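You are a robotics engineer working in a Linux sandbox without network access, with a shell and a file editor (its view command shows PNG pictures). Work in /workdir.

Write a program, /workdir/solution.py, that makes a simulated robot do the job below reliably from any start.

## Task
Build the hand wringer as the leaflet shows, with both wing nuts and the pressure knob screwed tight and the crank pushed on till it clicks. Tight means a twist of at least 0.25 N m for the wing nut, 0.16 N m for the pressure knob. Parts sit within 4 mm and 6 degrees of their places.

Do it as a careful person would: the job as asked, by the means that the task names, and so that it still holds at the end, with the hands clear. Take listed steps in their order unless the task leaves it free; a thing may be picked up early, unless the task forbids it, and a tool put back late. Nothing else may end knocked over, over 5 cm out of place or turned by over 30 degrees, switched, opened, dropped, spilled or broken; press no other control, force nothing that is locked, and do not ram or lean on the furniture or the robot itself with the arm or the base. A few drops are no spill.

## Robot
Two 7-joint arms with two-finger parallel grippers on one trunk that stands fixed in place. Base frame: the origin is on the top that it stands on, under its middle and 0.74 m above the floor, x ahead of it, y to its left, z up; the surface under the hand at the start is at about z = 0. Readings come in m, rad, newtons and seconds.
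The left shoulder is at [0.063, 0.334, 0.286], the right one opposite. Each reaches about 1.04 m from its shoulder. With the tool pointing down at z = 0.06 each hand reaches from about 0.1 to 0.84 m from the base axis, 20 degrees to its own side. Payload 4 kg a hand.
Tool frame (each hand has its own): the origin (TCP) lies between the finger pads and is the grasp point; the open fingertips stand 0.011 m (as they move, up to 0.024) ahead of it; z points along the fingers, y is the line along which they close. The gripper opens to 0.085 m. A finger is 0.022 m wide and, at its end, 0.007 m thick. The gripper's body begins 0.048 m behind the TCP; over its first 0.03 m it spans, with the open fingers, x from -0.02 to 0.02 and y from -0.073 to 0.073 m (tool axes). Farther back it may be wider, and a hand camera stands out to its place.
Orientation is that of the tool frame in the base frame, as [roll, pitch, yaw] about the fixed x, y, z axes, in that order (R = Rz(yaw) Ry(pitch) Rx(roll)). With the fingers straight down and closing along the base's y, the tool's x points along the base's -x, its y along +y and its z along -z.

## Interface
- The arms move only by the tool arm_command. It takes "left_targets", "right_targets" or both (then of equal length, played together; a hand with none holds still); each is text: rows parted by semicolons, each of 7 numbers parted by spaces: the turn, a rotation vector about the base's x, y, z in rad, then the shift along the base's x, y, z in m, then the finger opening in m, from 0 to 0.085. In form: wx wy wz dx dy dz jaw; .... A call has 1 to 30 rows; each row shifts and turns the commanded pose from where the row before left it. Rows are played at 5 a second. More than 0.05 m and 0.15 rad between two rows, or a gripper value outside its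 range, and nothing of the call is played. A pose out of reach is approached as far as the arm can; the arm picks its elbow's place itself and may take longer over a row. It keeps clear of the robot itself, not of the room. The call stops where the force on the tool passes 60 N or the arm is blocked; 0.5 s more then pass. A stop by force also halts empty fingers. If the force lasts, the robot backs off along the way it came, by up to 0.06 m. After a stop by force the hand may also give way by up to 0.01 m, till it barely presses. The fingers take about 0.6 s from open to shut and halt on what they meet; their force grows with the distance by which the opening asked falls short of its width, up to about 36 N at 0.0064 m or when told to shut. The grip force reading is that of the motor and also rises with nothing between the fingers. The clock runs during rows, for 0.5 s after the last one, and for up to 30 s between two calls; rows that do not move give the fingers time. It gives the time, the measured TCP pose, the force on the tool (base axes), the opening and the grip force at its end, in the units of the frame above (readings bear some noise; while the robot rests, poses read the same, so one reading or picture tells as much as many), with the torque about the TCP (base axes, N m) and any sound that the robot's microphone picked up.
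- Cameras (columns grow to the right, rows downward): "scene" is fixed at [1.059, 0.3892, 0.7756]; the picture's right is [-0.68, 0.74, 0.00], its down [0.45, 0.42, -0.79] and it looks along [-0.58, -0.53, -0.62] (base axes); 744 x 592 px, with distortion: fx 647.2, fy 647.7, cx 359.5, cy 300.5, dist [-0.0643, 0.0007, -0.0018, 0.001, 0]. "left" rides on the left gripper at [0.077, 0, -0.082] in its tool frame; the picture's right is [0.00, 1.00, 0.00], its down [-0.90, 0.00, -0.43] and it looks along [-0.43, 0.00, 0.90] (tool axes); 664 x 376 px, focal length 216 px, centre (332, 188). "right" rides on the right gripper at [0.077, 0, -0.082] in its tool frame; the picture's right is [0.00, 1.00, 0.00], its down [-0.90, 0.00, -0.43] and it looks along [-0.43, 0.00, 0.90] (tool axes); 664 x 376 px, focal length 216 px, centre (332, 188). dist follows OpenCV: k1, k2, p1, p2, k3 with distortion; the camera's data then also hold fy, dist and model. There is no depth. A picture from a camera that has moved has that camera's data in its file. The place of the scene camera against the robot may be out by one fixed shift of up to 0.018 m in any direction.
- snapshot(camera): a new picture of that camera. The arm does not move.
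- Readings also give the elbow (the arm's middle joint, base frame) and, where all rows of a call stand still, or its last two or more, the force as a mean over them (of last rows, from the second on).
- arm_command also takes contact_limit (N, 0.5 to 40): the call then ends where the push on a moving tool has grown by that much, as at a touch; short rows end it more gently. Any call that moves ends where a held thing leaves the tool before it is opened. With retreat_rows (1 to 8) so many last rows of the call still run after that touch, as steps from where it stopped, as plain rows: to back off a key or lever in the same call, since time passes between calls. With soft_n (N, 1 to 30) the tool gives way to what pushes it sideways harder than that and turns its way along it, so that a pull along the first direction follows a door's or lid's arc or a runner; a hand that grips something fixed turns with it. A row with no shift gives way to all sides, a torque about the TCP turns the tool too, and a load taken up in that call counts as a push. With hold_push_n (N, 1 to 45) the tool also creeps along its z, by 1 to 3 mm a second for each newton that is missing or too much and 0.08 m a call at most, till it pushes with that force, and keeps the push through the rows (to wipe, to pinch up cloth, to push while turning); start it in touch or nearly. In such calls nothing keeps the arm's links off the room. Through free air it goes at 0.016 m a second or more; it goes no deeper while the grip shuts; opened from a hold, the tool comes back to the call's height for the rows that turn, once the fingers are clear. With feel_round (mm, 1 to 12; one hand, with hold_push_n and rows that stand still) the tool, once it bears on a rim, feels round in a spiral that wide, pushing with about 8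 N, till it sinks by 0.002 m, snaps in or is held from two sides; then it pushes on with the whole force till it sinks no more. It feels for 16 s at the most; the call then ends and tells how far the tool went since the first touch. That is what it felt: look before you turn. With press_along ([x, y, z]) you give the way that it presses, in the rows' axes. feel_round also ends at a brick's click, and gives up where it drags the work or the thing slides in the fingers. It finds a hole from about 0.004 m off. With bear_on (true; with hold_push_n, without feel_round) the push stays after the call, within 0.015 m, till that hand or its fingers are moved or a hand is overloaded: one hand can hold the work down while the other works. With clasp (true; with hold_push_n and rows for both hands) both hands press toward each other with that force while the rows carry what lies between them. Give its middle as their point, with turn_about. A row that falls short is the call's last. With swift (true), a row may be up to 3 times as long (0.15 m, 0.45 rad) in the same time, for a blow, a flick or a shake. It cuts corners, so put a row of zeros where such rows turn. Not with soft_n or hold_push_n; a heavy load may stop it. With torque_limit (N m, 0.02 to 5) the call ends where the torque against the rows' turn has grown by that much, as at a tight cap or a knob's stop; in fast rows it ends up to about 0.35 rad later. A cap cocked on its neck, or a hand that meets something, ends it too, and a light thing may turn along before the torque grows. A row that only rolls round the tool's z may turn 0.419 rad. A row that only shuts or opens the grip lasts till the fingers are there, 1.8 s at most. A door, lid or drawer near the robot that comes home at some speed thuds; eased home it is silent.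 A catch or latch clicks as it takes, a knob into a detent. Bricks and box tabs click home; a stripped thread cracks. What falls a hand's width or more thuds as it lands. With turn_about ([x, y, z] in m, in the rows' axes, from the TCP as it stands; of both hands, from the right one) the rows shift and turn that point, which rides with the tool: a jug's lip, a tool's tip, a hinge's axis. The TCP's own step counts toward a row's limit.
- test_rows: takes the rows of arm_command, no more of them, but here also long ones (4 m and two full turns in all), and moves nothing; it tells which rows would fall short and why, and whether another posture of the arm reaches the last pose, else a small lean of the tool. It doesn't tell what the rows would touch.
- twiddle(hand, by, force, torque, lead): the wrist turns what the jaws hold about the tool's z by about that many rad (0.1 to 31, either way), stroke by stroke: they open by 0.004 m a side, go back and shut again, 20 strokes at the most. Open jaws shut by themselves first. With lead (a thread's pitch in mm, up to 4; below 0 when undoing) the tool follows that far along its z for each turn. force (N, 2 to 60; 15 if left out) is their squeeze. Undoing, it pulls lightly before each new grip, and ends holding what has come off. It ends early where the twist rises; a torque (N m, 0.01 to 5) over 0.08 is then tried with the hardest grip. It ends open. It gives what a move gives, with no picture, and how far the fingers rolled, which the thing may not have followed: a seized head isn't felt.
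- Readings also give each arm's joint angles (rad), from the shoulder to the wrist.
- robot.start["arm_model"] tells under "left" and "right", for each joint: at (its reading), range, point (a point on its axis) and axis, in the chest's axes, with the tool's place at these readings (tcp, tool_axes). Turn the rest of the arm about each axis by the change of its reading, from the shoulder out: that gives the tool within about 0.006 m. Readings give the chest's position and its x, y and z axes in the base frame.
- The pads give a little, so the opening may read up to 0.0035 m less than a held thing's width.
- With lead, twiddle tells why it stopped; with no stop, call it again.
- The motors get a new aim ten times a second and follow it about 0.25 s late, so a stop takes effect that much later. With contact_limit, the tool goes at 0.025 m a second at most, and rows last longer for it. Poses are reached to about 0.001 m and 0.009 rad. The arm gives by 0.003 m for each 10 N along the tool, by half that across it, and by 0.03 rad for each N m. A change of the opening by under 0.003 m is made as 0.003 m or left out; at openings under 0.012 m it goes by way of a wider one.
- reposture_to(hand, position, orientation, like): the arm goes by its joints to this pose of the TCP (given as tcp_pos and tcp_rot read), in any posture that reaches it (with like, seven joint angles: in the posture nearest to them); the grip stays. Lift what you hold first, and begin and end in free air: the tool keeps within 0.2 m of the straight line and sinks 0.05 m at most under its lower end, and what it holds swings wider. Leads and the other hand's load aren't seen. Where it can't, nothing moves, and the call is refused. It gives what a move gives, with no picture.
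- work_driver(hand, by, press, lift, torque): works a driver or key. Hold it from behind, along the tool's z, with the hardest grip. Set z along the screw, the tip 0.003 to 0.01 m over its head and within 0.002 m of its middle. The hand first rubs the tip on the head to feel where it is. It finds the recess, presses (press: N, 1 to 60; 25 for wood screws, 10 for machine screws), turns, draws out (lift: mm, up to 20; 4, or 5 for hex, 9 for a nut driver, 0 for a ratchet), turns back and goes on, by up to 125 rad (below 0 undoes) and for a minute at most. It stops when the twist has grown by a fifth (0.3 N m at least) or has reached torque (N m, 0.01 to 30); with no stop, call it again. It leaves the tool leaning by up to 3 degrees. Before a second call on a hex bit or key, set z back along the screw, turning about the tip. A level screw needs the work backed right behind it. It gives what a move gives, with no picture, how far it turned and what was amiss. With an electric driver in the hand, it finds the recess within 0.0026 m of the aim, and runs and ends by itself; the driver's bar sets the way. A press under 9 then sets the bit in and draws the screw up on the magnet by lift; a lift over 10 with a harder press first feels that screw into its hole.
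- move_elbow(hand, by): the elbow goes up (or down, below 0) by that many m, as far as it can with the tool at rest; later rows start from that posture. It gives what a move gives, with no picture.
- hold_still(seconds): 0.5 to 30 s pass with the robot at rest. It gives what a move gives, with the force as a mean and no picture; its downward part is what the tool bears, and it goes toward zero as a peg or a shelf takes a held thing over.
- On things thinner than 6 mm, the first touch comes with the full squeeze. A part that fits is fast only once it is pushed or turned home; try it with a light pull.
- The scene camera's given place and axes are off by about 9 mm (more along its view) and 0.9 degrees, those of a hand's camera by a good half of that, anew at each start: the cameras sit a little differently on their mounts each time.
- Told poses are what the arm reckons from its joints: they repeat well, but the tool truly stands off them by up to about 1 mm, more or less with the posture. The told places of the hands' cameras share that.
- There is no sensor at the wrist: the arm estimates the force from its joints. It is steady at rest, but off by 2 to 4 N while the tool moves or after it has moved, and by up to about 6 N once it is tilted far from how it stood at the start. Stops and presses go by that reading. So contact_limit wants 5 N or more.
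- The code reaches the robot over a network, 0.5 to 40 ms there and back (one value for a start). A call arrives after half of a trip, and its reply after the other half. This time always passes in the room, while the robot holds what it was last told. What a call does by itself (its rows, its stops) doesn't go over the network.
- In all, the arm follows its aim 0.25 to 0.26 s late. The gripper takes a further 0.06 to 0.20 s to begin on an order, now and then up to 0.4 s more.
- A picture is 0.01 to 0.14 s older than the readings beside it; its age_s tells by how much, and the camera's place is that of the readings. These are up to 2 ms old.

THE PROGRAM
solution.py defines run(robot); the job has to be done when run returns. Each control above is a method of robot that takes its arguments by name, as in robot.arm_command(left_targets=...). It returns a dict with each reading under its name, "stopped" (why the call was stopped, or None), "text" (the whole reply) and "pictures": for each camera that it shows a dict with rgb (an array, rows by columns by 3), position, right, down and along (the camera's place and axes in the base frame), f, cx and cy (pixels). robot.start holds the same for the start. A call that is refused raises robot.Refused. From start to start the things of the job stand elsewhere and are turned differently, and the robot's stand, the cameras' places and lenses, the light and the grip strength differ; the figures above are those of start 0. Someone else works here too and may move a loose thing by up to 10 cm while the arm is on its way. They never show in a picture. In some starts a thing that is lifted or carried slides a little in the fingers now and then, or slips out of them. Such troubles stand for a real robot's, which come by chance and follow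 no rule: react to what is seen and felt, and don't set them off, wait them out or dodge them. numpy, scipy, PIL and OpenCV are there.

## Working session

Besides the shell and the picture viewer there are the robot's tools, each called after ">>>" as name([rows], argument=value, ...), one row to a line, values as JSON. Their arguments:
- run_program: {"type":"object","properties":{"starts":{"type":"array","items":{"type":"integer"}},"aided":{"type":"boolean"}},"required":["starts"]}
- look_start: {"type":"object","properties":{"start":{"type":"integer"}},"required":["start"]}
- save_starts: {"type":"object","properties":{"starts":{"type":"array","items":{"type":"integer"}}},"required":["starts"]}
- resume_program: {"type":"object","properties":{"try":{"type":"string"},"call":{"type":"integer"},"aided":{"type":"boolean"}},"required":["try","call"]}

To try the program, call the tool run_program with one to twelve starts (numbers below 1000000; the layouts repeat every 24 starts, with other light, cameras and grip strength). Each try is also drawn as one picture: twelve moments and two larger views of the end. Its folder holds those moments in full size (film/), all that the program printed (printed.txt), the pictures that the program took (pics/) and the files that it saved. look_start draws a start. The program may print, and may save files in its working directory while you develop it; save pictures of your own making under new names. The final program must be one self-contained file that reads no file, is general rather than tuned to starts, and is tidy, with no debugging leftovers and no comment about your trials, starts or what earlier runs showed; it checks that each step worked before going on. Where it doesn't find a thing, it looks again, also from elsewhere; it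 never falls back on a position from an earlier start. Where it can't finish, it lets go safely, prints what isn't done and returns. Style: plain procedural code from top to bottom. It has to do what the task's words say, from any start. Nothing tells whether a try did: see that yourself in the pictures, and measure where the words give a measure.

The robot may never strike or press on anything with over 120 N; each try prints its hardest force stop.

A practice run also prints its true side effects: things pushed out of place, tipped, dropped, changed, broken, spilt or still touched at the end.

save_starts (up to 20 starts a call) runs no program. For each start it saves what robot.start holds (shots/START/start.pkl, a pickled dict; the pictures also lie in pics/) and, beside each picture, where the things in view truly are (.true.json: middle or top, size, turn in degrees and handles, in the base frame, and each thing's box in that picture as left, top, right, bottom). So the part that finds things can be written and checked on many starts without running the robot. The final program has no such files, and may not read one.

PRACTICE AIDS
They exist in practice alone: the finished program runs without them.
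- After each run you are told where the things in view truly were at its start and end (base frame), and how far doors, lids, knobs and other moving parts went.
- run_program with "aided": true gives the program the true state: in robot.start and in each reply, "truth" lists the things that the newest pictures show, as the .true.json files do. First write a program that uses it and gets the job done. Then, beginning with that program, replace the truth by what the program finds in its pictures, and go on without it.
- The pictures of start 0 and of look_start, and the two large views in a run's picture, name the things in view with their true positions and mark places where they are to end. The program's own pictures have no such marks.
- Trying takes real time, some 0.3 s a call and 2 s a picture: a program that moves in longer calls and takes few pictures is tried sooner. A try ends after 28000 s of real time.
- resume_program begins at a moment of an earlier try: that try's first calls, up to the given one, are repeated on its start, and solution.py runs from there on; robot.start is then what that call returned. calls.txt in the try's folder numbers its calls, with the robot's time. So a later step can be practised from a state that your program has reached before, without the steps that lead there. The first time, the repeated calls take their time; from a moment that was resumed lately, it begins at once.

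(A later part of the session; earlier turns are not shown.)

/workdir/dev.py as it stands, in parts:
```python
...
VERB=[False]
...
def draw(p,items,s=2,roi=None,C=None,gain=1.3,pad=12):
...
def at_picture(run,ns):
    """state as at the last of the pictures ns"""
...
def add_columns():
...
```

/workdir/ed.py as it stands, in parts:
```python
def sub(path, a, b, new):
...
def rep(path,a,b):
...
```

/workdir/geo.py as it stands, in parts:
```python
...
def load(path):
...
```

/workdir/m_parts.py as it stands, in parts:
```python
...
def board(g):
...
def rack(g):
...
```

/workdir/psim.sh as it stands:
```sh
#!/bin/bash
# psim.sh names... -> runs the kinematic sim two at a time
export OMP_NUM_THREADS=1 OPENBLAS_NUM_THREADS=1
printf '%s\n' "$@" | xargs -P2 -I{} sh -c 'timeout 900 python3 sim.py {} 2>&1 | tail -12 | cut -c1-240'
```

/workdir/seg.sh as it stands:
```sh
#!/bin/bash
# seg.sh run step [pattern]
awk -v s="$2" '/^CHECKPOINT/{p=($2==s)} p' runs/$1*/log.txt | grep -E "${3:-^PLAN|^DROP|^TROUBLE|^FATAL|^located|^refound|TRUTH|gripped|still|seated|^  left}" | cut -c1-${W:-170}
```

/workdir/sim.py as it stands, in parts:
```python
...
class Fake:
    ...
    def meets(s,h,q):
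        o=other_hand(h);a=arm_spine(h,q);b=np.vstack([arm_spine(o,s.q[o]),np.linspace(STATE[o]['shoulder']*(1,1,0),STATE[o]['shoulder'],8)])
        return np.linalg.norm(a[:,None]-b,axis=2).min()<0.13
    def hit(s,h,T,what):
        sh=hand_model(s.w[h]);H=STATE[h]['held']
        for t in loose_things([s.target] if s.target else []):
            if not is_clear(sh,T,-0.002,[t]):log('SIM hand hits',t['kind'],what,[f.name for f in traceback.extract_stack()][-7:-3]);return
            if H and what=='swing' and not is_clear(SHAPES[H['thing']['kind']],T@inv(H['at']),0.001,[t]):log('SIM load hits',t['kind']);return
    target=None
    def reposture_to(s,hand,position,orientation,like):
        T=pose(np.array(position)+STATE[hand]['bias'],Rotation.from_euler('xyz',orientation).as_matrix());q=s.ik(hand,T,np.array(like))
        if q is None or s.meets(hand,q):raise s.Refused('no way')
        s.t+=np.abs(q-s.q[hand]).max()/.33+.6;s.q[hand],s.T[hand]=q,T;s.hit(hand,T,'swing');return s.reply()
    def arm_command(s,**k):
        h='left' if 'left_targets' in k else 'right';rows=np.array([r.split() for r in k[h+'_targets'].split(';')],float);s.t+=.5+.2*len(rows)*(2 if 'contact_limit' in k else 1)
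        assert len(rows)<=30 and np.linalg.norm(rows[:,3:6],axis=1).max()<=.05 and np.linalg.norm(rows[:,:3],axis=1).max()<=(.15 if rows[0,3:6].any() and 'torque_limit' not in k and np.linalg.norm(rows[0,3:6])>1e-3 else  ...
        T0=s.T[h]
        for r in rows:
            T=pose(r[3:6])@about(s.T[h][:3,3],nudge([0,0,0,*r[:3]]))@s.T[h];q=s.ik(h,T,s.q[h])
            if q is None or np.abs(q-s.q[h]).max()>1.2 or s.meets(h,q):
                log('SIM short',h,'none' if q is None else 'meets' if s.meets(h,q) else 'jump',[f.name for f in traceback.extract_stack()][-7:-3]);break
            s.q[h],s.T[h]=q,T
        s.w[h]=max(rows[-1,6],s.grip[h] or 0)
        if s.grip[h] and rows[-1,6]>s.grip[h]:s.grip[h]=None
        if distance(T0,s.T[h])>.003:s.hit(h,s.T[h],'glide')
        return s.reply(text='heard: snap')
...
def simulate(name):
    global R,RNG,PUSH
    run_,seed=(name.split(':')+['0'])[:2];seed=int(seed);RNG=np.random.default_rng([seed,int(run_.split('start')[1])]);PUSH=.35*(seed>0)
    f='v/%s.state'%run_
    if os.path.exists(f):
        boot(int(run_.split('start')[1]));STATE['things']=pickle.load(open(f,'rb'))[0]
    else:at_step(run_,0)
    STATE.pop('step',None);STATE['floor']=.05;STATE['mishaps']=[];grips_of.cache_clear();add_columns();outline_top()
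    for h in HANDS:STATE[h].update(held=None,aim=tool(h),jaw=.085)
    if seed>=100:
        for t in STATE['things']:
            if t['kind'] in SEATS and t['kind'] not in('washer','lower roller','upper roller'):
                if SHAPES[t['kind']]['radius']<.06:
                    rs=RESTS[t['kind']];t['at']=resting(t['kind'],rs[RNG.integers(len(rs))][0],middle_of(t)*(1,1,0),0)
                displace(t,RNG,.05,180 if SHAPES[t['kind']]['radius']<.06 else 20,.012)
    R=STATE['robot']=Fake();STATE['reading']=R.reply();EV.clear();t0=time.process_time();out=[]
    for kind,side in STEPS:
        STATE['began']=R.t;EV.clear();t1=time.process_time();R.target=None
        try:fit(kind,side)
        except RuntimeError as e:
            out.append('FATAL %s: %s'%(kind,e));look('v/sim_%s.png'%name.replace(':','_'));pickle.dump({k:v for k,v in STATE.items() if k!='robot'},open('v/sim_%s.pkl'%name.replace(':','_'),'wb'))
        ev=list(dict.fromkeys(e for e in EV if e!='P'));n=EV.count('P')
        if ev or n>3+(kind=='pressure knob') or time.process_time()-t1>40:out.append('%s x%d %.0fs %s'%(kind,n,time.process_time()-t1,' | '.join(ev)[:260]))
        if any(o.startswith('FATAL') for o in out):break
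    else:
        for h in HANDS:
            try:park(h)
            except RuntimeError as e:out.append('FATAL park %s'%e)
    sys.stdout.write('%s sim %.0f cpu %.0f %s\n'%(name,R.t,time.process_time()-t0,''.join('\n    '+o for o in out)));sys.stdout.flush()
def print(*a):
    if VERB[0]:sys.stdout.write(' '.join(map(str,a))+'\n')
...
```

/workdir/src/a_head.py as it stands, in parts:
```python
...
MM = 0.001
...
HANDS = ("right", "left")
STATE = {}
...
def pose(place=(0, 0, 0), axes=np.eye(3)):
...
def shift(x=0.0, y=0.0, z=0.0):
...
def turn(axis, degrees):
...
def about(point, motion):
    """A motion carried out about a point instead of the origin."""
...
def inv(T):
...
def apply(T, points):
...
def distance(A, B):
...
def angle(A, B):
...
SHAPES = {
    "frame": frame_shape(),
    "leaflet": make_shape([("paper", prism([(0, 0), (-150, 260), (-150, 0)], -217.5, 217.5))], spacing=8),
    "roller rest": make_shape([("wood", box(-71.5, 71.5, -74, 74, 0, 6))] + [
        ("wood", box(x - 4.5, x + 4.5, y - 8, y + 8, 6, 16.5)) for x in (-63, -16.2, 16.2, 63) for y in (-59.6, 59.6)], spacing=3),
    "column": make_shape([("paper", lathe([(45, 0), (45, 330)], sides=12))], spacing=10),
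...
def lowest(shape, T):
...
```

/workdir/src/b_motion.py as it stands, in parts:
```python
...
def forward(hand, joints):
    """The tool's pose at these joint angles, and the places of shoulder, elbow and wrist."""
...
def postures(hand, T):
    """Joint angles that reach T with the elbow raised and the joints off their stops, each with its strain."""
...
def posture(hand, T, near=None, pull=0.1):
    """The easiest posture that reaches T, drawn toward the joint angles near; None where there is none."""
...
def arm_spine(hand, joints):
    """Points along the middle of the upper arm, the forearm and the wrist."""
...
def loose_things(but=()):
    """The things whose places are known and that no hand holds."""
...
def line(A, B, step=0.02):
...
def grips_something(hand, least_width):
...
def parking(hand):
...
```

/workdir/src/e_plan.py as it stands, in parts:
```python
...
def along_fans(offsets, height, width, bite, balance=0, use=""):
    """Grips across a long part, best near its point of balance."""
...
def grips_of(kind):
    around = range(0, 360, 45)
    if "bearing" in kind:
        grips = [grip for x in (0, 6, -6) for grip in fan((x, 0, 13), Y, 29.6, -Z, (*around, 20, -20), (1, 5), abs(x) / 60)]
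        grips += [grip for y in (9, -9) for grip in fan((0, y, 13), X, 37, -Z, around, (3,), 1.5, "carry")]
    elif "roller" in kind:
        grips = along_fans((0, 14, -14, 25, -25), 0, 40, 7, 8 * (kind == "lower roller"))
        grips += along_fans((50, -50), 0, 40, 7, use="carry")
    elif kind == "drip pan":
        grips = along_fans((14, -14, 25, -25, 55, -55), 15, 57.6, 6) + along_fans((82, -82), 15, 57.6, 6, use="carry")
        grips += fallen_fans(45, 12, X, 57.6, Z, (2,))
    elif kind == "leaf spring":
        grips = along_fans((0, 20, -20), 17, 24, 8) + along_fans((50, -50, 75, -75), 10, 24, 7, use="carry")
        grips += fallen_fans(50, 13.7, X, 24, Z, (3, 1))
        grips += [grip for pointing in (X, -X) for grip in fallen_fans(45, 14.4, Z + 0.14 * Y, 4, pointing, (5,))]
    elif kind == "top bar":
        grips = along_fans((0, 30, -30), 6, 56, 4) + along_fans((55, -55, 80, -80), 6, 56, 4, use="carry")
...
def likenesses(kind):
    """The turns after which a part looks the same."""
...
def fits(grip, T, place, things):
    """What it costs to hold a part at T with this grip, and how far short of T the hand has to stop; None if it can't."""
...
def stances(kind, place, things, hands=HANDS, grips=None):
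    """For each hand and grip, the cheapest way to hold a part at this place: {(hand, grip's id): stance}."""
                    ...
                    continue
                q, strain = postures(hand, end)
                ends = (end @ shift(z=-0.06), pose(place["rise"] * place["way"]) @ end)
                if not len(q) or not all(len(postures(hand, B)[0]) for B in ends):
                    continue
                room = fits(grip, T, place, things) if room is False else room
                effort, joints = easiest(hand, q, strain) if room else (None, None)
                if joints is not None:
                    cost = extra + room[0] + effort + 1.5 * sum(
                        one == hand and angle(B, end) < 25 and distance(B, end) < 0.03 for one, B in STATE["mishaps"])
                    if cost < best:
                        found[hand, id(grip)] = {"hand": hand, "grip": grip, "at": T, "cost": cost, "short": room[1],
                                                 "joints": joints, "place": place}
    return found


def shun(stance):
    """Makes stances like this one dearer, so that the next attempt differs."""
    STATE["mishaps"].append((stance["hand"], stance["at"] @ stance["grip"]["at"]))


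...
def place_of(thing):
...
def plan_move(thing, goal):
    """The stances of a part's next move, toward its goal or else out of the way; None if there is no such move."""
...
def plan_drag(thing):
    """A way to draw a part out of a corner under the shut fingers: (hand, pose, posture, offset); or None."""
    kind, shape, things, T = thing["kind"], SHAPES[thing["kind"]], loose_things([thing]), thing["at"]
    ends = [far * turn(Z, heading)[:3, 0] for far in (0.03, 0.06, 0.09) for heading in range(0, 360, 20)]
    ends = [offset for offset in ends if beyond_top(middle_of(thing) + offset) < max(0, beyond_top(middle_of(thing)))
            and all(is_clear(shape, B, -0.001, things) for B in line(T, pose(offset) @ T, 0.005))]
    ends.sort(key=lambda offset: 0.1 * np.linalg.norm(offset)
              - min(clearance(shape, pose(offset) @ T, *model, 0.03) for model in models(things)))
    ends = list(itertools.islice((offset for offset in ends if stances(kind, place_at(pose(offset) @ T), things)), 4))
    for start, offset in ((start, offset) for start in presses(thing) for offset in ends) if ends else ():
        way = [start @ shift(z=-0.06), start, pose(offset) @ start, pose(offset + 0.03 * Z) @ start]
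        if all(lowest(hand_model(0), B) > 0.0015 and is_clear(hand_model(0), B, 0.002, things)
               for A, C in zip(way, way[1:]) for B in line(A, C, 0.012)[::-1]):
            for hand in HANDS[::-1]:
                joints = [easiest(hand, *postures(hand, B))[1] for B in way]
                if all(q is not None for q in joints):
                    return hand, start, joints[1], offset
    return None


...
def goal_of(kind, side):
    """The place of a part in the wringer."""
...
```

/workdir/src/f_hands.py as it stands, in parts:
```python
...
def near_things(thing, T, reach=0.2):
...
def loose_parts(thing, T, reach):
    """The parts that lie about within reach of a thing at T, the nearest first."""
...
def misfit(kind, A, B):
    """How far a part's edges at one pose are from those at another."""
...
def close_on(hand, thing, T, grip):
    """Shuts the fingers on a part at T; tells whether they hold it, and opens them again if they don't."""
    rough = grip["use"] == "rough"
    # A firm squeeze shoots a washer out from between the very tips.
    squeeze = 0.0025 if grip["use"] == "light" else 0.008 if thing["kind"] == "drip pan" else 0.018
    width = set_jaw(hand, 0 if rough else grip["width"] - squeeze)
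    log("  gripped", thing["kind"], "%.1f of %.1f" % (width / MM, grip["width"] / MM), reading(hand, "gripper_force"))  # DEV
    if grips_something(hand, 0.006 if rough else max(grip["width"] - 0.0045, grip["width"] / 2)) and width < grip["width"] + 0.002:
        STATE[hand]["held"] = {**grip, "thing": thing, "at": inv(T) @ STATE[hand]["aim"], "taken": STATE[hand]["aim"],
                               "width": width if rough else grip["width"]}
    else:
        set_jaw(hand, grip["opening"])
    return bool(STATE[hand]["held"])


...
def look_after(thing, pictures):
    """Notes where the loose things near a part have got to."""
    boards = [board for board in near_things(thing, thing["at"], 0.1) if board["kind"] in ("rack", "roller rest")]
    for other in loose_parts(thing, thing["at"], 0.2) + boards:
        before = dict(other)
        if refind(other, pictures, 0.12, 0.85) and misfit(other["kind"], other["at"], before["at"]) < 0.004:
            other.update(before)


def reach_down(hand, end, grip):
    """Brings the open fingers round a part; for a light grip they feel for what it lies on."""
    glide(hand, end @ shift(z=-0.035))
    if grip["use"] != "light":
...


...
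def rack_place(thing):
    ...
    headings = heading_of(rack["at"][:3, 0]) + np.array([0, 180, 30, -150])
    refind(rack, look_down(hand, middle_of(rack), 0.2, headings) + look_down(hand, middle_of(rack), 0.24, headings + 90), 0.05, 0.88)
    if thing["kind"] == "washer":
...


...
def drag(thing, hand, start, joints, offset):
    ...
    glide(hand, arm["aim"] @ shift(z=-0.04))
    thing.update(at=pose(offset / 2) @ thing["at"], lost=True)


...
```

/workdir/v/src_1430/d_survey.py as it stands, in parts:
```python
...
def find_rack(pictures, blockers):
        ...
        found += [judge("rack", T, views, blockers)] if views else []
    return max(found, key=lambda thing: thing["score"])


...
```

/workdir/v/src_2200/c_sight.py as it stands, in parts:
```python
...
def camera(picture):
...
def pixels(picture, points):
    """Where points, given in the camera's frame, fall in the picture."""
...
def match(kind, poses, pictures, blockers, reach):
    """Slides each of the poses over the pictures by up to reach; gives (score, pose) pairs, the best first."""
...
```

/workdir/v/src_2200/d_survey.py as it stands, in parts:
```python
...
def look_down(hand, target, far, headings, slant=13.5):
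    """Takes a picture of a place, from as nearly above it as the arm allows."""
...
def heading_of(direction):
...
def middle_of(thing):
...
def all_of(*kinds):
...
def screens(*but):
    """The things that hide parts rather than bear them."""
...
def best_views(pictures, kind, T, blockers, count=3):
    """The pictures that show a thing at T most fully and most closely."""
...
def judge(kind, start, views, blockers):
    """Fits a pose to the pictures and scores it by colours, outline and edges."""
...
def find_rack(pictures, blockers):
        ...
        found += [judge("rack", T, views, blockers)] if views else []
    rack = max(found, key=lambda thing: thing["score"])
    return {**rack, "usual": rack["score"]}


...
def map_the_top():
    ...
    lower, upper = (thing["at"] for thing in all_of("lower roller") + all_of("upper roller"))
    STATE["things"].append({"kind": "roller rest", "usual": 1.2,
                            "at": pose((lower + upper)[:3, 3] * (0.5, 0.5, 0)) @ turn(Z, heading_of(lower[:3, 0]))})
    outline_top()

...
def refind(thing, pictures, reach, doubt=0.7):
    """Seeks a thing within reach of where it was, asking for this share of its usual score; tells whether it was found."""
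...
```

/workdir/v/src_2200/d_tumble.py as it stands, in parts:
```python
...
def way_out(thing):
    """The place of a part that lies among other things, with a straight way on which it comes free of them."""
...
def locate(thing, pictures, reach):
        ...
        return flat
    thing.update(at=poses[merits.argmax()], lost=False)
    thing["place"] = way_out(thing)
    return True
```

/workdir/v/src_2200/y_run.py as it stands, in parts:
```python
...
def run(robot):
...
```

```bash
cd /workdir; cat > t57.py <<'E'
from dev import *
VERB[0]=True
def test(run,ns):
    P=at_picture(run,ns);r=all_of('rack')[0];F=all_of('frame')[0]['at']
    d=pickle.load(open(glob.glob(f'runs/{run}*/P%03d.pkl'%ns[-1])[0],'rb'))
    print('==',run,ns,middle_of(r),heading_of(r['at'][:3,0]),r['usual'],[(t['name'],t['centre'],t.get('yaw')) for t in d['truth'] if 'rack' in t['name'] or 'stand' in t['name']])
    refind(r,P,0.12,0.85)
test('036_start147',list(range(57,65)))
E
python3 t57.py; for r in 142 146 136; do grep -B400 "refound rack 1.[68]" runs/036_start$r/log.txt | grep -E "^picture|refound|^located|TROUBLE" | tail -22 | cut -c1-70 | awk '{ if($1=="picture") printf "%s ",$2; else print }'; echo; done
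```

```text
== 036_start147 [57, 58, 59, 60, 61, 62, 63, 64] [ 0.47  -0.31   0.017] -6.053020213473004 1.96041778554545 []
  sweep rack 0.84 [ 0.518 -0.398  0.017]
  sweep rack 0.84 [ 0.508 -0.362  0.017]
    judge rack [ 0.477 -0.322  0.017] [-0.     0.001  1.   ] -1 score 0.78 share 0.18
    judge rack [ 0.473 -0.314  0.017] [-0.     0.001  1.   ] -6 score 0.81 share 0.26
    judge rack [ 0.474 -0.31   0.017] [-0.     0.001  1.   ] 171 score 0.64 share 0.14
    judge rack [ 0.47  -0.309  0.017] [-0.     0.001  1.   ] 173 score 0.72 share 0.17
    judge rack [ 0.469 -0.313  0.017] [-0.     0.001  1.   ] -7 score 0.68 share 0.24
    judge rack [ 0.517 -0.387  0.017] [0.    0.001 1.   ] 90 score 0.90 share 0.14
    judge rack [ 0.518 -0.399  0.017] [-0.  0.  1.] 84 score 0.84 share 0.13
    judge rack [ 0.517 -0.395  0.017] [-0.  0.  1.] 87 score 0.83 share 0.13
    judge rack [ 0.52  -0.409  0.017] [-0. -0.  1.] -95 score 0.66 share 0.15
    judge rack [ 0.517 -0.398  0.017] [-0.     0.001  1.   ] 88 score 0.86 share 0.18
    judge rack [ 0.507 -0.357  0.017] [-0. -0.  1.] 121 score 0.61 share 0.11
    judge rack [ 0.507 -0.352  0.017] [ 0. -0.  1.] 128 score 0.70 share 0.11
    judge rack [ 0.497 -0.35   0.017] [-0. -0.  1.] -53 score 0.71 share 0.11
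    judge rack [ 0.519 -0.357  0.017] [-0.  0.  1.] -61 score 0.62 share 0.11
    judge rack [ 0.508 -0.362  0.017] [ 0. -0.  1.] 123 score 0.71 share 0.10
17 18 refound drip pan 1.49 moved [ 0.595  0.01  -0.6  ] 0.4 low -0.6
TROUBLE the drip pan slipped out of the fingers
19 20 refound drip pan 1.63 moved [  19.026   26.404 -123.937] 170.4 low 0.2
refound feed board 2.20 moved [-2.158  1.414 -0.552] 0.1 low -0.3
refound leaf spring 1.74 moved [0.729 0.37  0.016] 0.8 low -0.3
refound pressure knob 1.89 moved [  0.846   0.705 -10.996] 1.4 low 0.4
refound lower bearing 1.74 moved [ -5.453 -52.289  -0.614] 113.5 low -
refound washer 1.50 moved [-1.353 -0.76   0.03 ] 0.8 low 16.1
refound washer 1.45 moved [-2.045 -1.07   0.296] 1.0 low 16.0
refound rack 1.66 moved [-118.811  111.843    0.361] 49.8 low 0.0

39 refound lower bearing 1.65 moved [-191.342   63.558 -260.675] 174.7 lo
refound lower roller 1.69 moved [ 0.442 -0.045 -0.952] 0.0 low 4.9
refound upper roller 1.61 moved [ 0.044 -0.046 -0.909] 0.1 low 4.4
40 refound lower bearing 1.90 moved [ 0.358 -0.064 -1.141] 2.4 low -0.9
41 42 refound lower bearing 1.75 moved [ 0.655  0.099 -0.859] 179.7 low -1.2
43 44 45 46 47 48 refound lower bearing 1.73 moved [-0.182 -0.42  -0.242] 0.5 low -0.9
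refound crank 1.84 moved [-1.146 -0.054 -0.747] 0.9 low -0.8
refound washer 1.84 moved [-0.07  -0.33  -0.438] 1.6 low 15.5
refound washer 1.79 moved [ 0.036 -0.553 -0.656] 1.0 low 15.3
refound upper bearing 2.23 moved [ 1.012 -2.204 -1.739] 0.8 low -1.6
refound wing nut 2.47 moved [-0.816  0.18  -0.371] 0.8 low -0.8
refound rack 1.81 moved [ 13.434 114.748   0.516] 176.6 low 0.1

165 166 167 168 refound wing nut 2.41 moved [-0.083 -0.384 -0.563] 1.1 low -0.5
169 170 171 172 173 174 refound rack 1.66 moved [41.748  7.046 -0.085] 1.0 low -0.1
```

```bash
cd /workdir; cat > t57.py <<'E'
from dev import *
ims=[]
def test(run,ns,show):
    P=at_picture(run,ns);r=all_of('rack')[0];old=r['at']
    VERB[0]=True;print('==',run);ok=refind(r,P,0.12,0.85);VERB[0]=False
    for p in best_views(P,'rack',old,[],2):
        u=pixels(p,apply(inv(camera(p)),apply(old,(0,0,0)))).clip((165,110),(499,266)).astype(int)
        ims.append(draw(p,[('rack',old),('rack',r['at'])],s=2,roi=(u[0]-165,u[1]-110,330,220),gain=1.0))
test('036_start146',list(range(43,49)),0)
test('036_start136',[173,174],0)
test('036_start142',[19,20],0)
while len(ims)%2:ims.append(ims[0]*0)
cv2.imwrite('v/a.png',np.vstack([np.hstack(ims[i:i+2]) for i in range(0,len(ims),2)]))
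E
python3 t57.py | cut -c1-120
```

```text
== 036_start146
  sweep rack 0.99 [ 0.571 -0.132  0.017]
  sweep rack 0.98 [ 0.571 -0.248  0.017]
    judge rack [ 0.545 -0.249  0.017] [0.001 0.001 1.   ] -5 score 2.14 share 0.65
    judge rack [ 0.542 -0.248  0.018] [0. 0. 1.] -8 score 1.82 share 0.37
    judge rack [ 0.541 -0.249  0.017] [ 0.    -0.001  1.   ] 175 score 0.84 share 0.23
    judge rack [ 0.546 -0.26   0.017] [0. 0. 1.] 177 score 0.88 share 0.26
    judge rack [ 0.545 -0.249  0.017] [0.001 0.001 1.   ] -5 score 2.14 share 0.64
    judge rack [ 0.559 -0.133  0.017] [-0.001  0.     1.   ] 172 score 1.81 share 0.30
    judge rack [ 0.561 -0.12   0.017] [-0.  0.  1.] 178 score 0.60 share 0.11
    judge rack [ 0.57  -0.138  0.017] [-0.  0.  1.] 179 score 0.69 share 0.15
    judge rack [ 0.572 -0.143  0.017] [-0.  0.  1.] 1 score 0.76 share 0.22
    judge rack [ 0.572 -0.132  0.017] [0. 0. 1.] 177 score 0.63 share 0.12
    judge rack [ 0.574 -0.236  0.017] [-0. -0.  1.] -2 score 0.75 share 0.15
    judge rack [ 0.573 -0.25   0.017] [ 0. -0.  1.] 0 score 0.84 share 0.24
    judge rack [ 0.573 -0.254  0.017] [-0.  0.  1.] -180 score 0.79 share 0.23
    judge rack [ 0.569 -0.243  0.017] [0. 0. 1.] 4 score 0.71 share 0.14
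    judge rack [ 0.573 -0.25   0.017] [ 0. -0.  1.] 0 score 0.84 share 0.24
refound rack 1.81 moved [ 13.434 114.748   0.516] 176.6 low 0.1
== 036_start136
  sweep rack 0.92 [ 0.35  -0.101  0.017]
  sweep rack 0.92 [ 0.402 -0.105  0.017]
    judge rack [ 0.475 -0.194  0.017] [-0.  0.  1.] 180 score 0.77 share 0.15
    judge rack [ 0.466 -0.184  0.017] [-0. -0.  1.] -8 score 0.72 share 0.16
    judge rack [ 0.473 -0.184  0.017] [0. 0. 1.] -1 score 0.77 share 0.19
    judge rack [ 0.477 -0.181  0.017] [ 0. -0.  1.] 176 score 0.76 share 0.21
    judge rack [ 0.466 -0.189  0.017] [-0.  0.  1.] -4 score 0.58 share 0.13
    judge rack [ 0.342 -0.113  0.017] [0. 0. 1.] 56 score 1.01 share 0.17
    judge rack [ 0.338 -0.113  0.017] [ 0. -0.  1.] 54 score 0.99 share 0.16
    judge rack [ 0.337 -0.113  0.017] [0. 0. 1.] -127 score 0.67 share 0.16
    judge rack [ 0.346 -0.109  0.017] [-0.  0.  1.] -124 score 0.66 share 0.17
    judge rack [ 0.35  -0.101  0.017] [0. 0. 1.] 54 score 0.62 share 0.16
    judge rack [ 0.412 -0.092  0.017] [-0.  0.  1.] -138 score 0.74 share 0.19
    judge rack [ 0.401 -0.093  0.017] [ 0. -0.  1.] 42 score 0.71 share 0.17
    judge rack [ 0.404 -0.097  0.017] [ 0. -0.  1.] -142 score 0.71 share 0.18
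    judge rack [ 0.397 -0.095  0.017] [ 0. -0.  1.] 38 score 0.67 share 0.17
    judge rack [ 0.402 -0.105  0.017] [ 0. -0.  1.] 38 score 0.62 share 0.14
== 036_start142
  sweep rack 1.01 [ 0.282 -0.013  0.017]
  sweep rack 0.91 [ 0.356 -0.105  0.017]
    judge rack [ 0.401 -0.127  0.018] [ 0. -0.  1.] 1 score 1.99 share 0.69
    judge rack [ 0.405 -0.128  0.017] [0. 0. 1.] 5 score 1.64 share 0.38
    judge rack [ 0.397 -0.128  0.018] [0. 0. 1.] -3 score 1.60 share 0.39
    judge rack [ 0.401 -0.127  0.017] [0.    0.001 1.   ] -179 score 0.99 share 0.56
    judge rack [ 0.401 -0.127  0.017] [ 0. -0.  1.] 1 score 1.99 share 0.68
    judge rack [ 0.279 -0.017  0.017] [-0. -0.  1.] -48 score 1.23 share 0.30
    judge rack [ 0.286 -0.019  0.017] [ 0. -0.  1.] -43 score 1.46 share 0.23
    judge rack [ 0.27  -0.011  0.017] [-0.  0.  1.] 141 score 0.79 share 0.23
    judge rack [ 0.274 -0.009  0.017] [ 0. -0.  1.] 133 score 0.84 share 0.31
    judge rack [ 0.282 -0.013  0.017] [-0.  0.  1.] -43 score 0.77 share 0.29
    judge rack [ 0.351 -0.101  0.017] [-0. -0.  1.] -57 score 1.40 share 0.23
    judge rack [ 0.348 -0.095  0.017] [-0.  0.  1.] -64 score 1.43 share 0.26
    judge rack [ 0.345 -0.098  0.017] [-0.  0.  1.] 126 score 0.77 share 0.28
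    judge rack [ 0.36  -0.092  0.017] [-0.  0.  1.] 122 score 0.63 share 0.20
    judge rack [ 0.355 -0.105  0.017] [0. 0. 1.] -60 score 0.52 share 0.14
refound rack 1.43 moved [-53.548  31.382   0.388] 65.2 low 0.0
```

View /workdir/v/a.png

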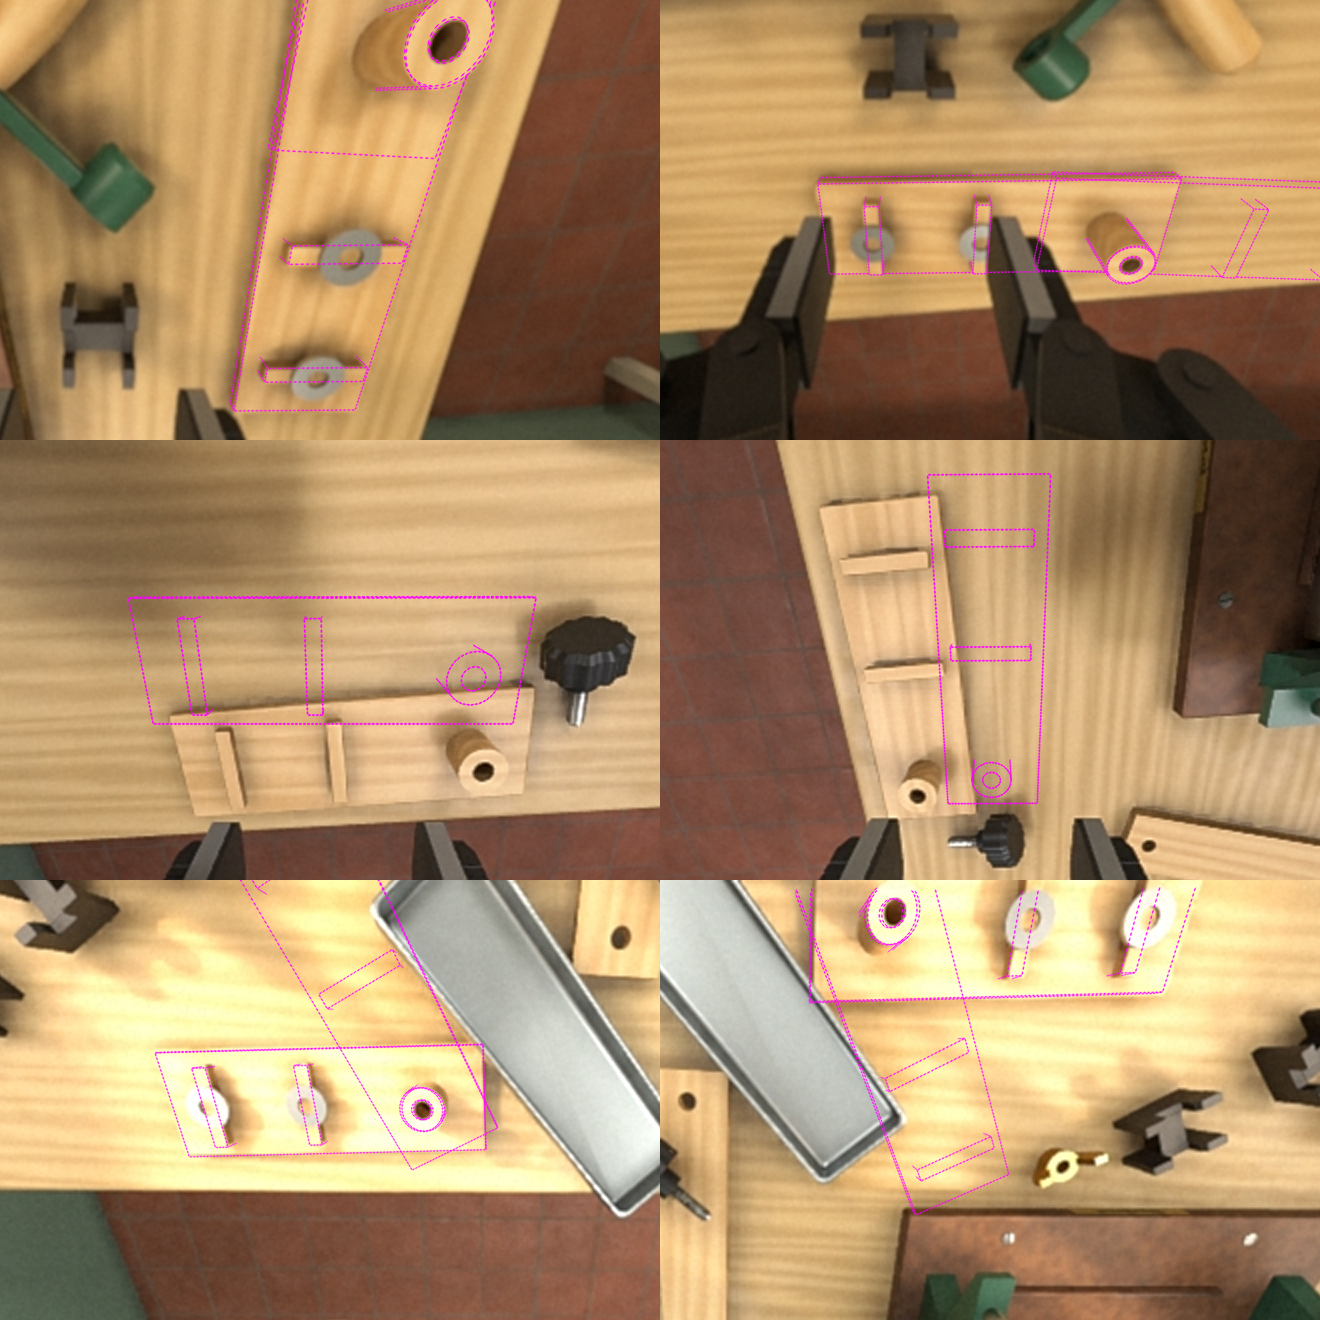

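```bash
cd /workdir; cat ed.py; cat >> src/d_survey.py <<'E'


def follow(board, pictures):
    """Notes where the rack or the roller rest stands now: a falling part may have pushed it."""
    kind, blockers = board["kind"], screens(board)
    views = best_views(pictures, kind, board["at"], blockers)
    if views:
        poses = [about(middle_of(board), turn(Z, yaw)) @ board["at"] for yaw in range(-30, 31, 3)]
        starts = [board["at"]] + [T for _, T in match(kind, poses, views, blockers, 0.07)[:4]]
        found = [judge(kind, T, views, blockers) for T in starts]
        best = max(found, key=lambda one: one["score"] + 0.15 * (one is found[0]))
        log("followed", kind, "%.2f %.2f" % (found[0]["score"], best["score"]), "moved", (middle_of(best) - middle_of(board)) / MM, "%.1f" % angle(best["at"], board["at"]))  # DEV
        if best["score"] > (1.6 if kind == "rack" else 1.1):
            board.update(best)
E
cat > t57.py <<'E'
from dev import *
import re,time
rng=np.random.default_rng(0)
def log(*a):
    if a[0]=='followed':LAST[:]=a
LAST=[]
for d in sorted(glob.glob('runs/036*'))[int(sys.argv[1])::2]:
    L=open(d+'/log.txt').read().splitlines();run=d[5:];n=0;t=None;cases=[]
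    for i,l in enumerate(L):
        if l.startswith('picture'):n=int(l.split()[1])
        if l.startswith('TROUBLE') and 'slipped' in l:t=n
        if t and l.startswith('plan '):cases.append(list(range(t+1,n+1))[:8]);t=None
    for ns in cases:
        if not ns:continue
        P=at_picture(run,ns);S=pickle.load(open(d+'/S00.pkl','rb'))
        for kind in('rack','roller rest'):
            b=all_of(kind)[0];T0=[t for t in S['things'] if t['kind']==kind][0]['at']
            lost=[t for t in STATE['things'] if t.get('lost')]
            if not lost or np.linalg.norm(middle_of(lost[0])[:2]-T0[:2,3])>.25:continue
            b['at']=T0;LAST.clear();t0=time.process_time();follow(b,P);a=list(LAST);T1=b['at']
            if not a:continue
            ang=rng.uniform(0,7);b['at']=shift(.04*np.cos(ang),.04*np.sin(ang))@about(middle_of(b),turn(Z,rng.uniform(-20,20)))@T1;LAST.clear();follow(b,P)
            print(run[-3:],ns[0],len(ns),kind,a[2],'moved %.0f'%np.linalg.norm(a[4]),a[5],'| shoved:',LAST[2] if LAST else '-','err %.0f %.1f'%(distance(b['at'],T1)/MM,angle(b['at'],T1)),'%.1fs'%(time.process_time()-t0),flush=True)
E
export OMP_NUM_THREADS=1; (python3 t57.py 0 > v/o0 & python3 t57.py 1 > v/o1; wait); cat v/o0 v/o1 | sort -k4,4 -k1,1
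```

```text
def sub(path, a, b, new):
    s=open(path).read();i=s.index(a);j=s.index(b,i) if b else len(s);open(path,'w').write(s[:i]+new+s[j:])
def rep(path,a,b):
    s=open(path).read();assert a in s,a;open(path,'w').write(s.replace(a,b))
A,B,C,D,E,F,Y,ZZ=('src/%s.py'%n for n in 'a_head b_motion c_sight d_survey e_plan f_hands y_run z_dev'.split())
```

```bash
cd /workdir; sed -i "1s/.*/exec(open('dev.py').read())/" t57.py; export OMP_NUM_THREADS=1; (python3 t57.py 0 > v/o0 & python3 t57.py 1 > v/o1; wait); cat v/o0 v/o1 | sort -k4,4 -k1,1
```

```text
137 128 2 rack 1.98 1.98 moved 0 0.1 | shoved: 0.62 1.99 err 0 0.0 0.7s
137 161 8 rack 1.90 1.90 moved 1 0.1 | shoved: 0.66 1.87 err 0 0.0 2.0s
140 156 8 rack 2.06 2.06 moved 1 0.4 | shoved: 0.57 2.04 err 0 0.1 1.9s
140 186 2 rack 1.94 1.94 moved 1 0.5 | shoved: 0.53 1.94 err 0 0.0 0.7s
140 200 2 rack 2.12 2.12 moved 1 0.5 | shoved: 0.64 2.07 err 0 0.0 1.0s
142 106 8 rack 1.70 1.70 moved 2 0.7 | shoved: 0.46 1.54 err 40 15.0 2.2s
142 133 4 rack 1.57 1.57 moved 1 0.1 | shoved: 0.52 1.24 err 40 4.7 2.2s
142 169 8 rack 1.84 1.84 moved 1 0.5 | shoved: 0.41 1.89 err 0 0.2 2.0s
142 19 2 rack 1.99 1.99 moved 1 0.6 | shoved: 0.28 1.95 err 0 0.1 0.9s
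142 89 8 rack 1.80 1.80 moved 1 0.6 | shoved: 0.49 1.80 err 0 0.1 2.1s
145 157 2 rack 1.88 1.88 moved 1 0.1 | shoved: 0.63 1.88 err 0 0.0 0.7s
145 71 2 rack 2.22 2.22 moved 0 0.1 | shoved: 0.42 2.22 err 0 0.1 0.7s
136 120 8 roller rest 1.34 1.34 moved 2 0.2 | shoved: 0.73 1.32 err 1 0.2 1.8s
137 128 2 roller rest 1.32 1.32 moved 1 0.1 | shoved: 0.64 1.31 err 0 0.1 0.7s
138 30 2 roller rest 0.64 0.64 moved 1 0.1 | shoved: 0.38 0.93 err 40 19.3 0.6s
138 70 2 roller rest 0.70 0.85 moved 69 1.4 | shoved: 0.37 0.67 err 40 16.5 1.2s
139 26 8 roller rest 1.03 1.03 moved 1 0.1 | shoved: 0.37 0.78 err 40 9.2 2.1s
140 100 2 roller rest 0.82 0.82 moved 4 0.2 | shoved: 0.31 0.89 err 40 9.2 1.2s
140 110 2 roller rest 0.63 0.93 moved 69 8.8 | shoved: 0.48 1.05 err 40 17.4 0.9s
142 123 2 roller rest 0.65 1.01 moved 15 0.5 | shoved: 0.68 1.04 err 40 5.9 1.3s
143 59 2 roller rest 0.77 1.43 moved 6 8.4 | shoved: 0.62 1.02 err 40 17.4 0.9s
144 132 2 roller rest 1.43 1.43 moved 2 0.2 | shoved: 0.64 1.20 err 9 0.1 1.0s
144 165 2 roller rest 1.03 1.19 moved 13 0.4 | shoved: 0.56 1.19 err 0 0.0 1.1s
144 52 8 roller rest 0.84 0.84 moved 1 0.2 | shoved: 0.53 0.53 err 40 6.0 2.3s
144 70 2 roller rest 0.96 0.96 moved 1 0.0 | shoved: 0.45 0.45 err 40 4.4 1.5s
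145 44 2 roller rest 0.94 0.94 moved 1 0.4 | shoved: 0.45 0.77 err 40 19.9 1.1s
146 30 8 roller rest 0.64 0.64 moved 1 0.1 | shoved: 0.28 0.67 err 40 15.6 1.9s
```

```bash
cd /workdir; python3 - <<'E'
from ed import *
rep(D,'(1.6 if kind == "rack" else 1.1)','(1.5 if kind == "rack" else 1.15)')
sub(F,'    boards = [board for board','def reach_down','''    for board in near_things(thing, thing["at"], 0.1):
        if board["kind"] in ("rack", "roller rest"):
            follow(board, pictures)
    for other in loose_parts(thing, thing["at"], 0.2):
        before = dict(other)
        if refind(other, pictures, 0.12, 0.85) and misfit(other["kind"], other["at"], before["at"]) < 0.004:
            other.update(before)


''')
rep(F,'refind(rack, look_down(hand, middle_of(rack), 0.2, headings) + look_down(hand, middle_of(rack), 0.24, headings + 90), 0.05, 0.88)','follow(rack, look_down(hand, middle_of(rack), 0.2, headings) + look_down(hand, middle_of(rack), 0.24, headings + 90))')
rep(D,'''    rack = max(found, key=lambda thing: thing["score"])
    return {**rack, "usual": rack["score"]}
''','''    return max(found, key=lambda thing: thing["score"])
''')
rep(D,'''{"kind": "roller rest", "usual": 1.2,
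''','''{"kind": "roller rest",
''')
rep(E,'''        grips += along_fans((50, -50), 0, 40, 7, use="carry")
''','''        grips += along_fans((50, -50), 0, 40, 7, use="carry") + along_fans((0, 30, -30), 0, 40, 3, use="carry")
''')
E
./seg.sh 036_start137 14 '^PLAN|^plan|^DROP|^TROUBLE|^FATAL|^located|^refound feed|TRUTH|gripped|still|seated|^  left|^DRAG' | head -40; python3 t46.py 036_start137:176:feed_board 036_start137:178:feed_board 036_start137:190:feed_board
```

```text
plan feed board 48 23
PLAN feed board [('right', 0.1, 0.0), ('right', 0.1, 0.0), ('left', 5.4, 0.0), ('left', 5.4, 0.0)] carry [ 0.  0. -1.] [  0.    -50.     23.882] 
refound feed board 2.08 moved [ 0.136 -0.627  0.041] 180.0 low -0.7
  TRUTH 160 est-true [-0.631 -0.866 -1.261] yaw -46.9 43.0 tilt 0 true in frame [-11.356 200.643   5.643]
  gripped feed board 44.0 of 44.0 29.5
DROP feed board 4.5 tilt 0 [ 0.323 -0.044  0.256] in frame [0.023 0.081 0.256]
TROUBLE the feed board slipped out of the fingers
located feed board flat False best 12 0.19 first 0.03
located feed board flat False best 8 0.18 first 0.02
located feed board flat False best 9 0.75 first -0.02
located feed board flat False best 0 0.73 first 0.73
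  TRUTH 180 est-true [-0.323 -0.81  -0.24 ] yaw -45.9 36.0 tilt 61 true in frame [ 67.984  36.868 115.947]
plan feed board 0 23
DRAG feed board ('left', array([ 0.,  0., -1.]), array([0.005, 0.03 , 0.   ]))
located feed board flat False best 12 0.91 first 0.24
located feed board flat False best 0 0.91 first 0.91
  TRUTH 190 est-true [-0.508 -0.835 -0.252] yaw -47.3 36.0 tilt 61 true in frame [ 67.984  36.868 115.947]
plan feed board 0 23
DRAG feed board ('left', array([ 0.,  0., -1.]), array([0.005, 0.03 , 0.   ]))
located feed board flat False best 15 0.92 first 0.25
located feed board flat False best 3 0.91 first 0.91
  TRUTH 200 est-true [-0.684 -1.039  0.039] yaw 132.9 36.0 tilt 61 true in frame [ 67.984  36.868 115.947]
plan feed board 0 23
DRAG feed board ('left', array([ 0.,  0., -1.]), array([0.005, 0.03 , 0.   ]))
located feed board flat False best 2 0.92 first 0.25
located feed board flat False best 0 0.92 first 0.92
  TRUTH 210 est-true [-0.92  -0.812  0.135] yaw -47.2 36.0 tilt 61 true in frame [ 67.984  36.868 115.947]
plan feed board 0 23
DRAG feed board ('left', array([ 0.,  0., -1.]), array([0.005, 0.03 , 0.   ]))
located feed board flat False best 6 0.84 first 0.25
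located feed board flat False best 12 0.92 first 0.92
  TRUTH 220 est-true [-0.053 -0.463  0.159] yaw -47.2 36.0 tilt 61 true in frame [ 67.276  37.574 115.945]
plan feed board 0 23
DRAG feed board ('left', array([ 0.,  0., -1.]), array([0.005, 0.03 , 0.   ]))
located feed board flat False best 6 0.88 first 0.25
located feed board flat False best 2 0.90 first 0.90
  TRUTH 230 est-true [-0.085 -0.639  0.198] yaw 132.9 36.0 tilt 61 true in frame [ 67.276  37.574 115.945]
plan feed board 0 23
DRAG feed board ('left', array([ 0.,  0., -1.]), array([0.005, 0.03 , 0.   ]))
located feed board flat False best 7 0.85 first 0.25
036_start137:176:feed_board [ 0.323 -0.044  0.256] frame [0.023 0.081 0.256]
036_start137:178:feed_board [ 0.386 -0.044  0.116] frame [0.067 0.037 0.116]
036_start137:190:feed_board [ 0.386 -0.044  0.116] frame [0.067 0.037 0.116]
```

View /workdir/v/a.png

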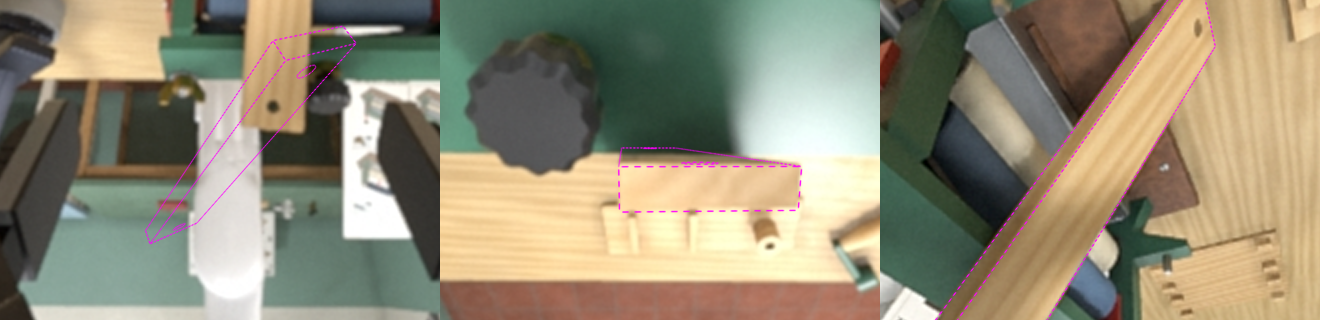

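```bash
cd /workdir; cat > t58.py <<'E'
exec(open('dev.py').read())
at_picture('036_start137',[191]);add_columns();STATE['mishaps']=[]
for h in HANDS:STATE[h]['parked']=arm_spine(h,posture(h,parking(h)))
t=all_of('feed board')[0];print(t['at'],t['place']['way'],t['place']['rise'],t.get('lost'))
things=loose_things([t]);pl=place_of(t)
import collections;C=collections.Counter()
for g in grips_of('feed board'):
    for L in likenesses('feed board'):
        T=t['at']@L;e=T@g['at']
        C[(e[2,2]<.04,bool(fits(g,T,pl,things)),any(len(postures(h,e)[0]) for h in HANDS))]+=1
print(C,len(stances('feed board',pl,things)))
E
python3 t58.py
```

```text
[[ 0.677 -0.389 -0.624  0.391]
 [-0.733 -0.287 -0.617 -0.026]
 [ 0.061  0.875 -0.48   0.118]
 [ 0.     0.     0.     1.   ]] [ 0.001 -0.001  1.   ] 0.04 True
Counter({(np.False_, False, False): 290, (np.True_, False, True): 164, (np.False_, False, True): 42}) 0
```

```bash
cd /workdir; python3 - <<'E'
from ed import *
T='src/d_tumble.py'
rep(T,'''    thing.update(at=poses[merits.argmax()], lost=False)
''','''    thing.update(at=poses[merits.argmax()], lost=False)
    if kind in ("feed board", "washer") and thing["at"][2, 2] < 0:
        thing["at"] = thing["at"] @ about(shape["middle"], turn(Y, 180))
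''')
rep(F,'''    if grips_something(hand, 0.006 if rough else max(grip["width"] - 0.0045, grip["width"] / 2)) and width < grip["width"] + 0.002:
''','''    least = 0.006 if rough else max(grip["width"] - 0.0045, grip["width"] / 2)
    if grips_something(hand, least) and width < grip["width"] + 0.002 and "left the tool" not in str(STATE["reading"]["stopped"]):
''')
rep(E,'''def shun(stance):''','''def mishaps_near(hand, T):
    """How often something has gone amiss with this hand at about this pose."""
    return sum(one == hand and angle(B, T) < 25 and distance(B, T) < 0.03 for one, B in STATE["mishaps"])


def shun(stance):''')
rep(E,'''1.5 * sum(
                        one == hand and angle(B, end) < 25 and distance(B, end) < 0.03 for one, B in STATE["mishaps"])
''','''1.5 * mishaps_near(hand, end)
''')
rep(E,'''                if all(q is not None for q in joints):
                    return hand, start''','''                if all(q is not None for q in joints) and not mishaps_near(hand, start):
                    return hand, start''')
rep(F,'''    thing.update(at=pose(offset / 2) @ thing["at"], lost=True)
''','''    STATE["mishaps"].append((hand, start))
    thing.update(at=pose(offset / 2) @ thing["at"], lost=True)
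''')
E
grep -h "left the tool" runs/03[16]*/log.txt -A2 | grep gripped | sort | uniq -c
cat >> t58.py <<'E'
t['at']=t['at']@about(SHAPES['feed board']['middle'],turn(Y,180));t['place']=way_out(t);t['lost']=False;print(t['place']['way'],t['place']['rise'])
VERB[0]=True
s=plan_move(t,goal_of('feed board',0));print([(x['hand'],x['cost'],x['grip']['at'][:3,2]) for x in s])
E
python3 t58.py | tail -4; ls v/*.state | head -30
```

```text
      1   gripped washer 20.4 of 22.2 0.4
      1   gripped washer 20.4 of 22.2 1.6
      1   gripped washer 20.5 of 22.2 0.0
Counter({(np.False_, False, False): 290, (np.True_, False, True): 164, (np.False_, False, True): 42}) 0
[ 0.001 -0.001  1.   ] 0.04
plan feed board 304 23
[('right', np.float64(0.17329742039651444), array([ 0.   , -0.707, -0.707])), ('right', np.float64(0.17329742039651444), array([ 0.   , -0.707, -0.707])), ('left', np.float64(5.402855340763858), array([-1.,  0.,  0.])), ('left', np.float64(5.402855340763858), array([-1.,  0.,  0.]))]
v/006_start24.state
v/007_start39.state
v/007_start41.state
v/007_start44.state
v/007_start45.state
```

```bash
cd /workdir; cp -r src v/src_0300; python3 - <<'E'
from ed import *
rep('sim.py','''        s.t+=np.abs(q-s.q[hand]).max()/.33+.6;''','''        s.meter(hand,[forward(hand,x)[0] for x in np.linspace(s.q[hand],q,8)])
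        s.t+=np.abs(q-s.q[hand]).max()/.33+.6;''')
rep('sim.py','''        s.w[h]=max(rows''','''        s.meter(h,[T0]+line(T0,s.T[h]))
        s.w[h]=max(rows''')
rep('sim.py','''    target=None
''','''    target=None;M=np.zeros(4)
    def meter(s,h,Ts):
        H=STATE[h]['held']
        if H:
            z=np.array([lowest(SHAPES[H['thing']['kind']],T@inv(H['at'])) for T in Ts]);d=np.array([distance(a,b) for a,b in zip(Ts,Ts[1:])]);z=(z[1:]+z[:-1])/2
            s.M=s.M+(d.sum(),d@z,d@(z>.12),d@(z>.23))
''')
rep('sim.py',"""'%s sim %.0f cpu %.0f %s\\n'%(name,R.t,time.process_time()-t0,""","""'%s sim %.0f cpu %.0f %s %s\\n'%(name,R.t,time.process_time()-t0,R.M.round(2),""")
E
time ./psim.sh 031_start124 031_start125 031_start126 031_start127 031_start129 031_start130 031_start131 031_start132
```

```text
031_start125 sim 351 cpu 51 [0. 0. 0. 0.] 
    FATAL drip pan: the drip pan couldn't be brought to its place
    drip pan x14 51s 
031_start124 sim 390 cpu 53 [0. 0. 0. 0.] 
    FATAL drip pan: the drip pan couldn't be brought to its place
    drip pan x14 53s 
031_start127 sim 301 cpu 44 [0. 0. 0. 0.] 
    FATAL drip pan: the drip pan couldn't be brought to its place
    drip pan x14 44s 
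031_start126 sim 346 cpu 55 [0. 0. 0. 0.] 
    FATAL drip pan: the drip pan couldn't be brought to its place
    drip pan x14 55s 
031_start129 sim 341 cpu 47 [0. 0. 0. 0.] 
    FATAL drip pan: the drip pan couldn't be brought to its place
    drip pan x14 47s 
031_start130 sim 346 cpu 50 [0. 0. 0. 0.] 
    FATAL drip pan: the drip pan couldn't be brought to its place
    drip pan x14 50s 
031_start131 sim 337 cpu 46 [0. 0. 0. 0.] 
    FATAL drip pan: the drip pan couldn't be brought to its place
    drip pan x14 46s 
031_start132 sim 334 cpu 42 [0. 0. 0. 0.] 
    FATAL drip pan: the drip pan couldn't be brought to its place
    drip pan x14 42s 
real	3m22.842s
user	6m33.901s
sys	0m0.631s
```

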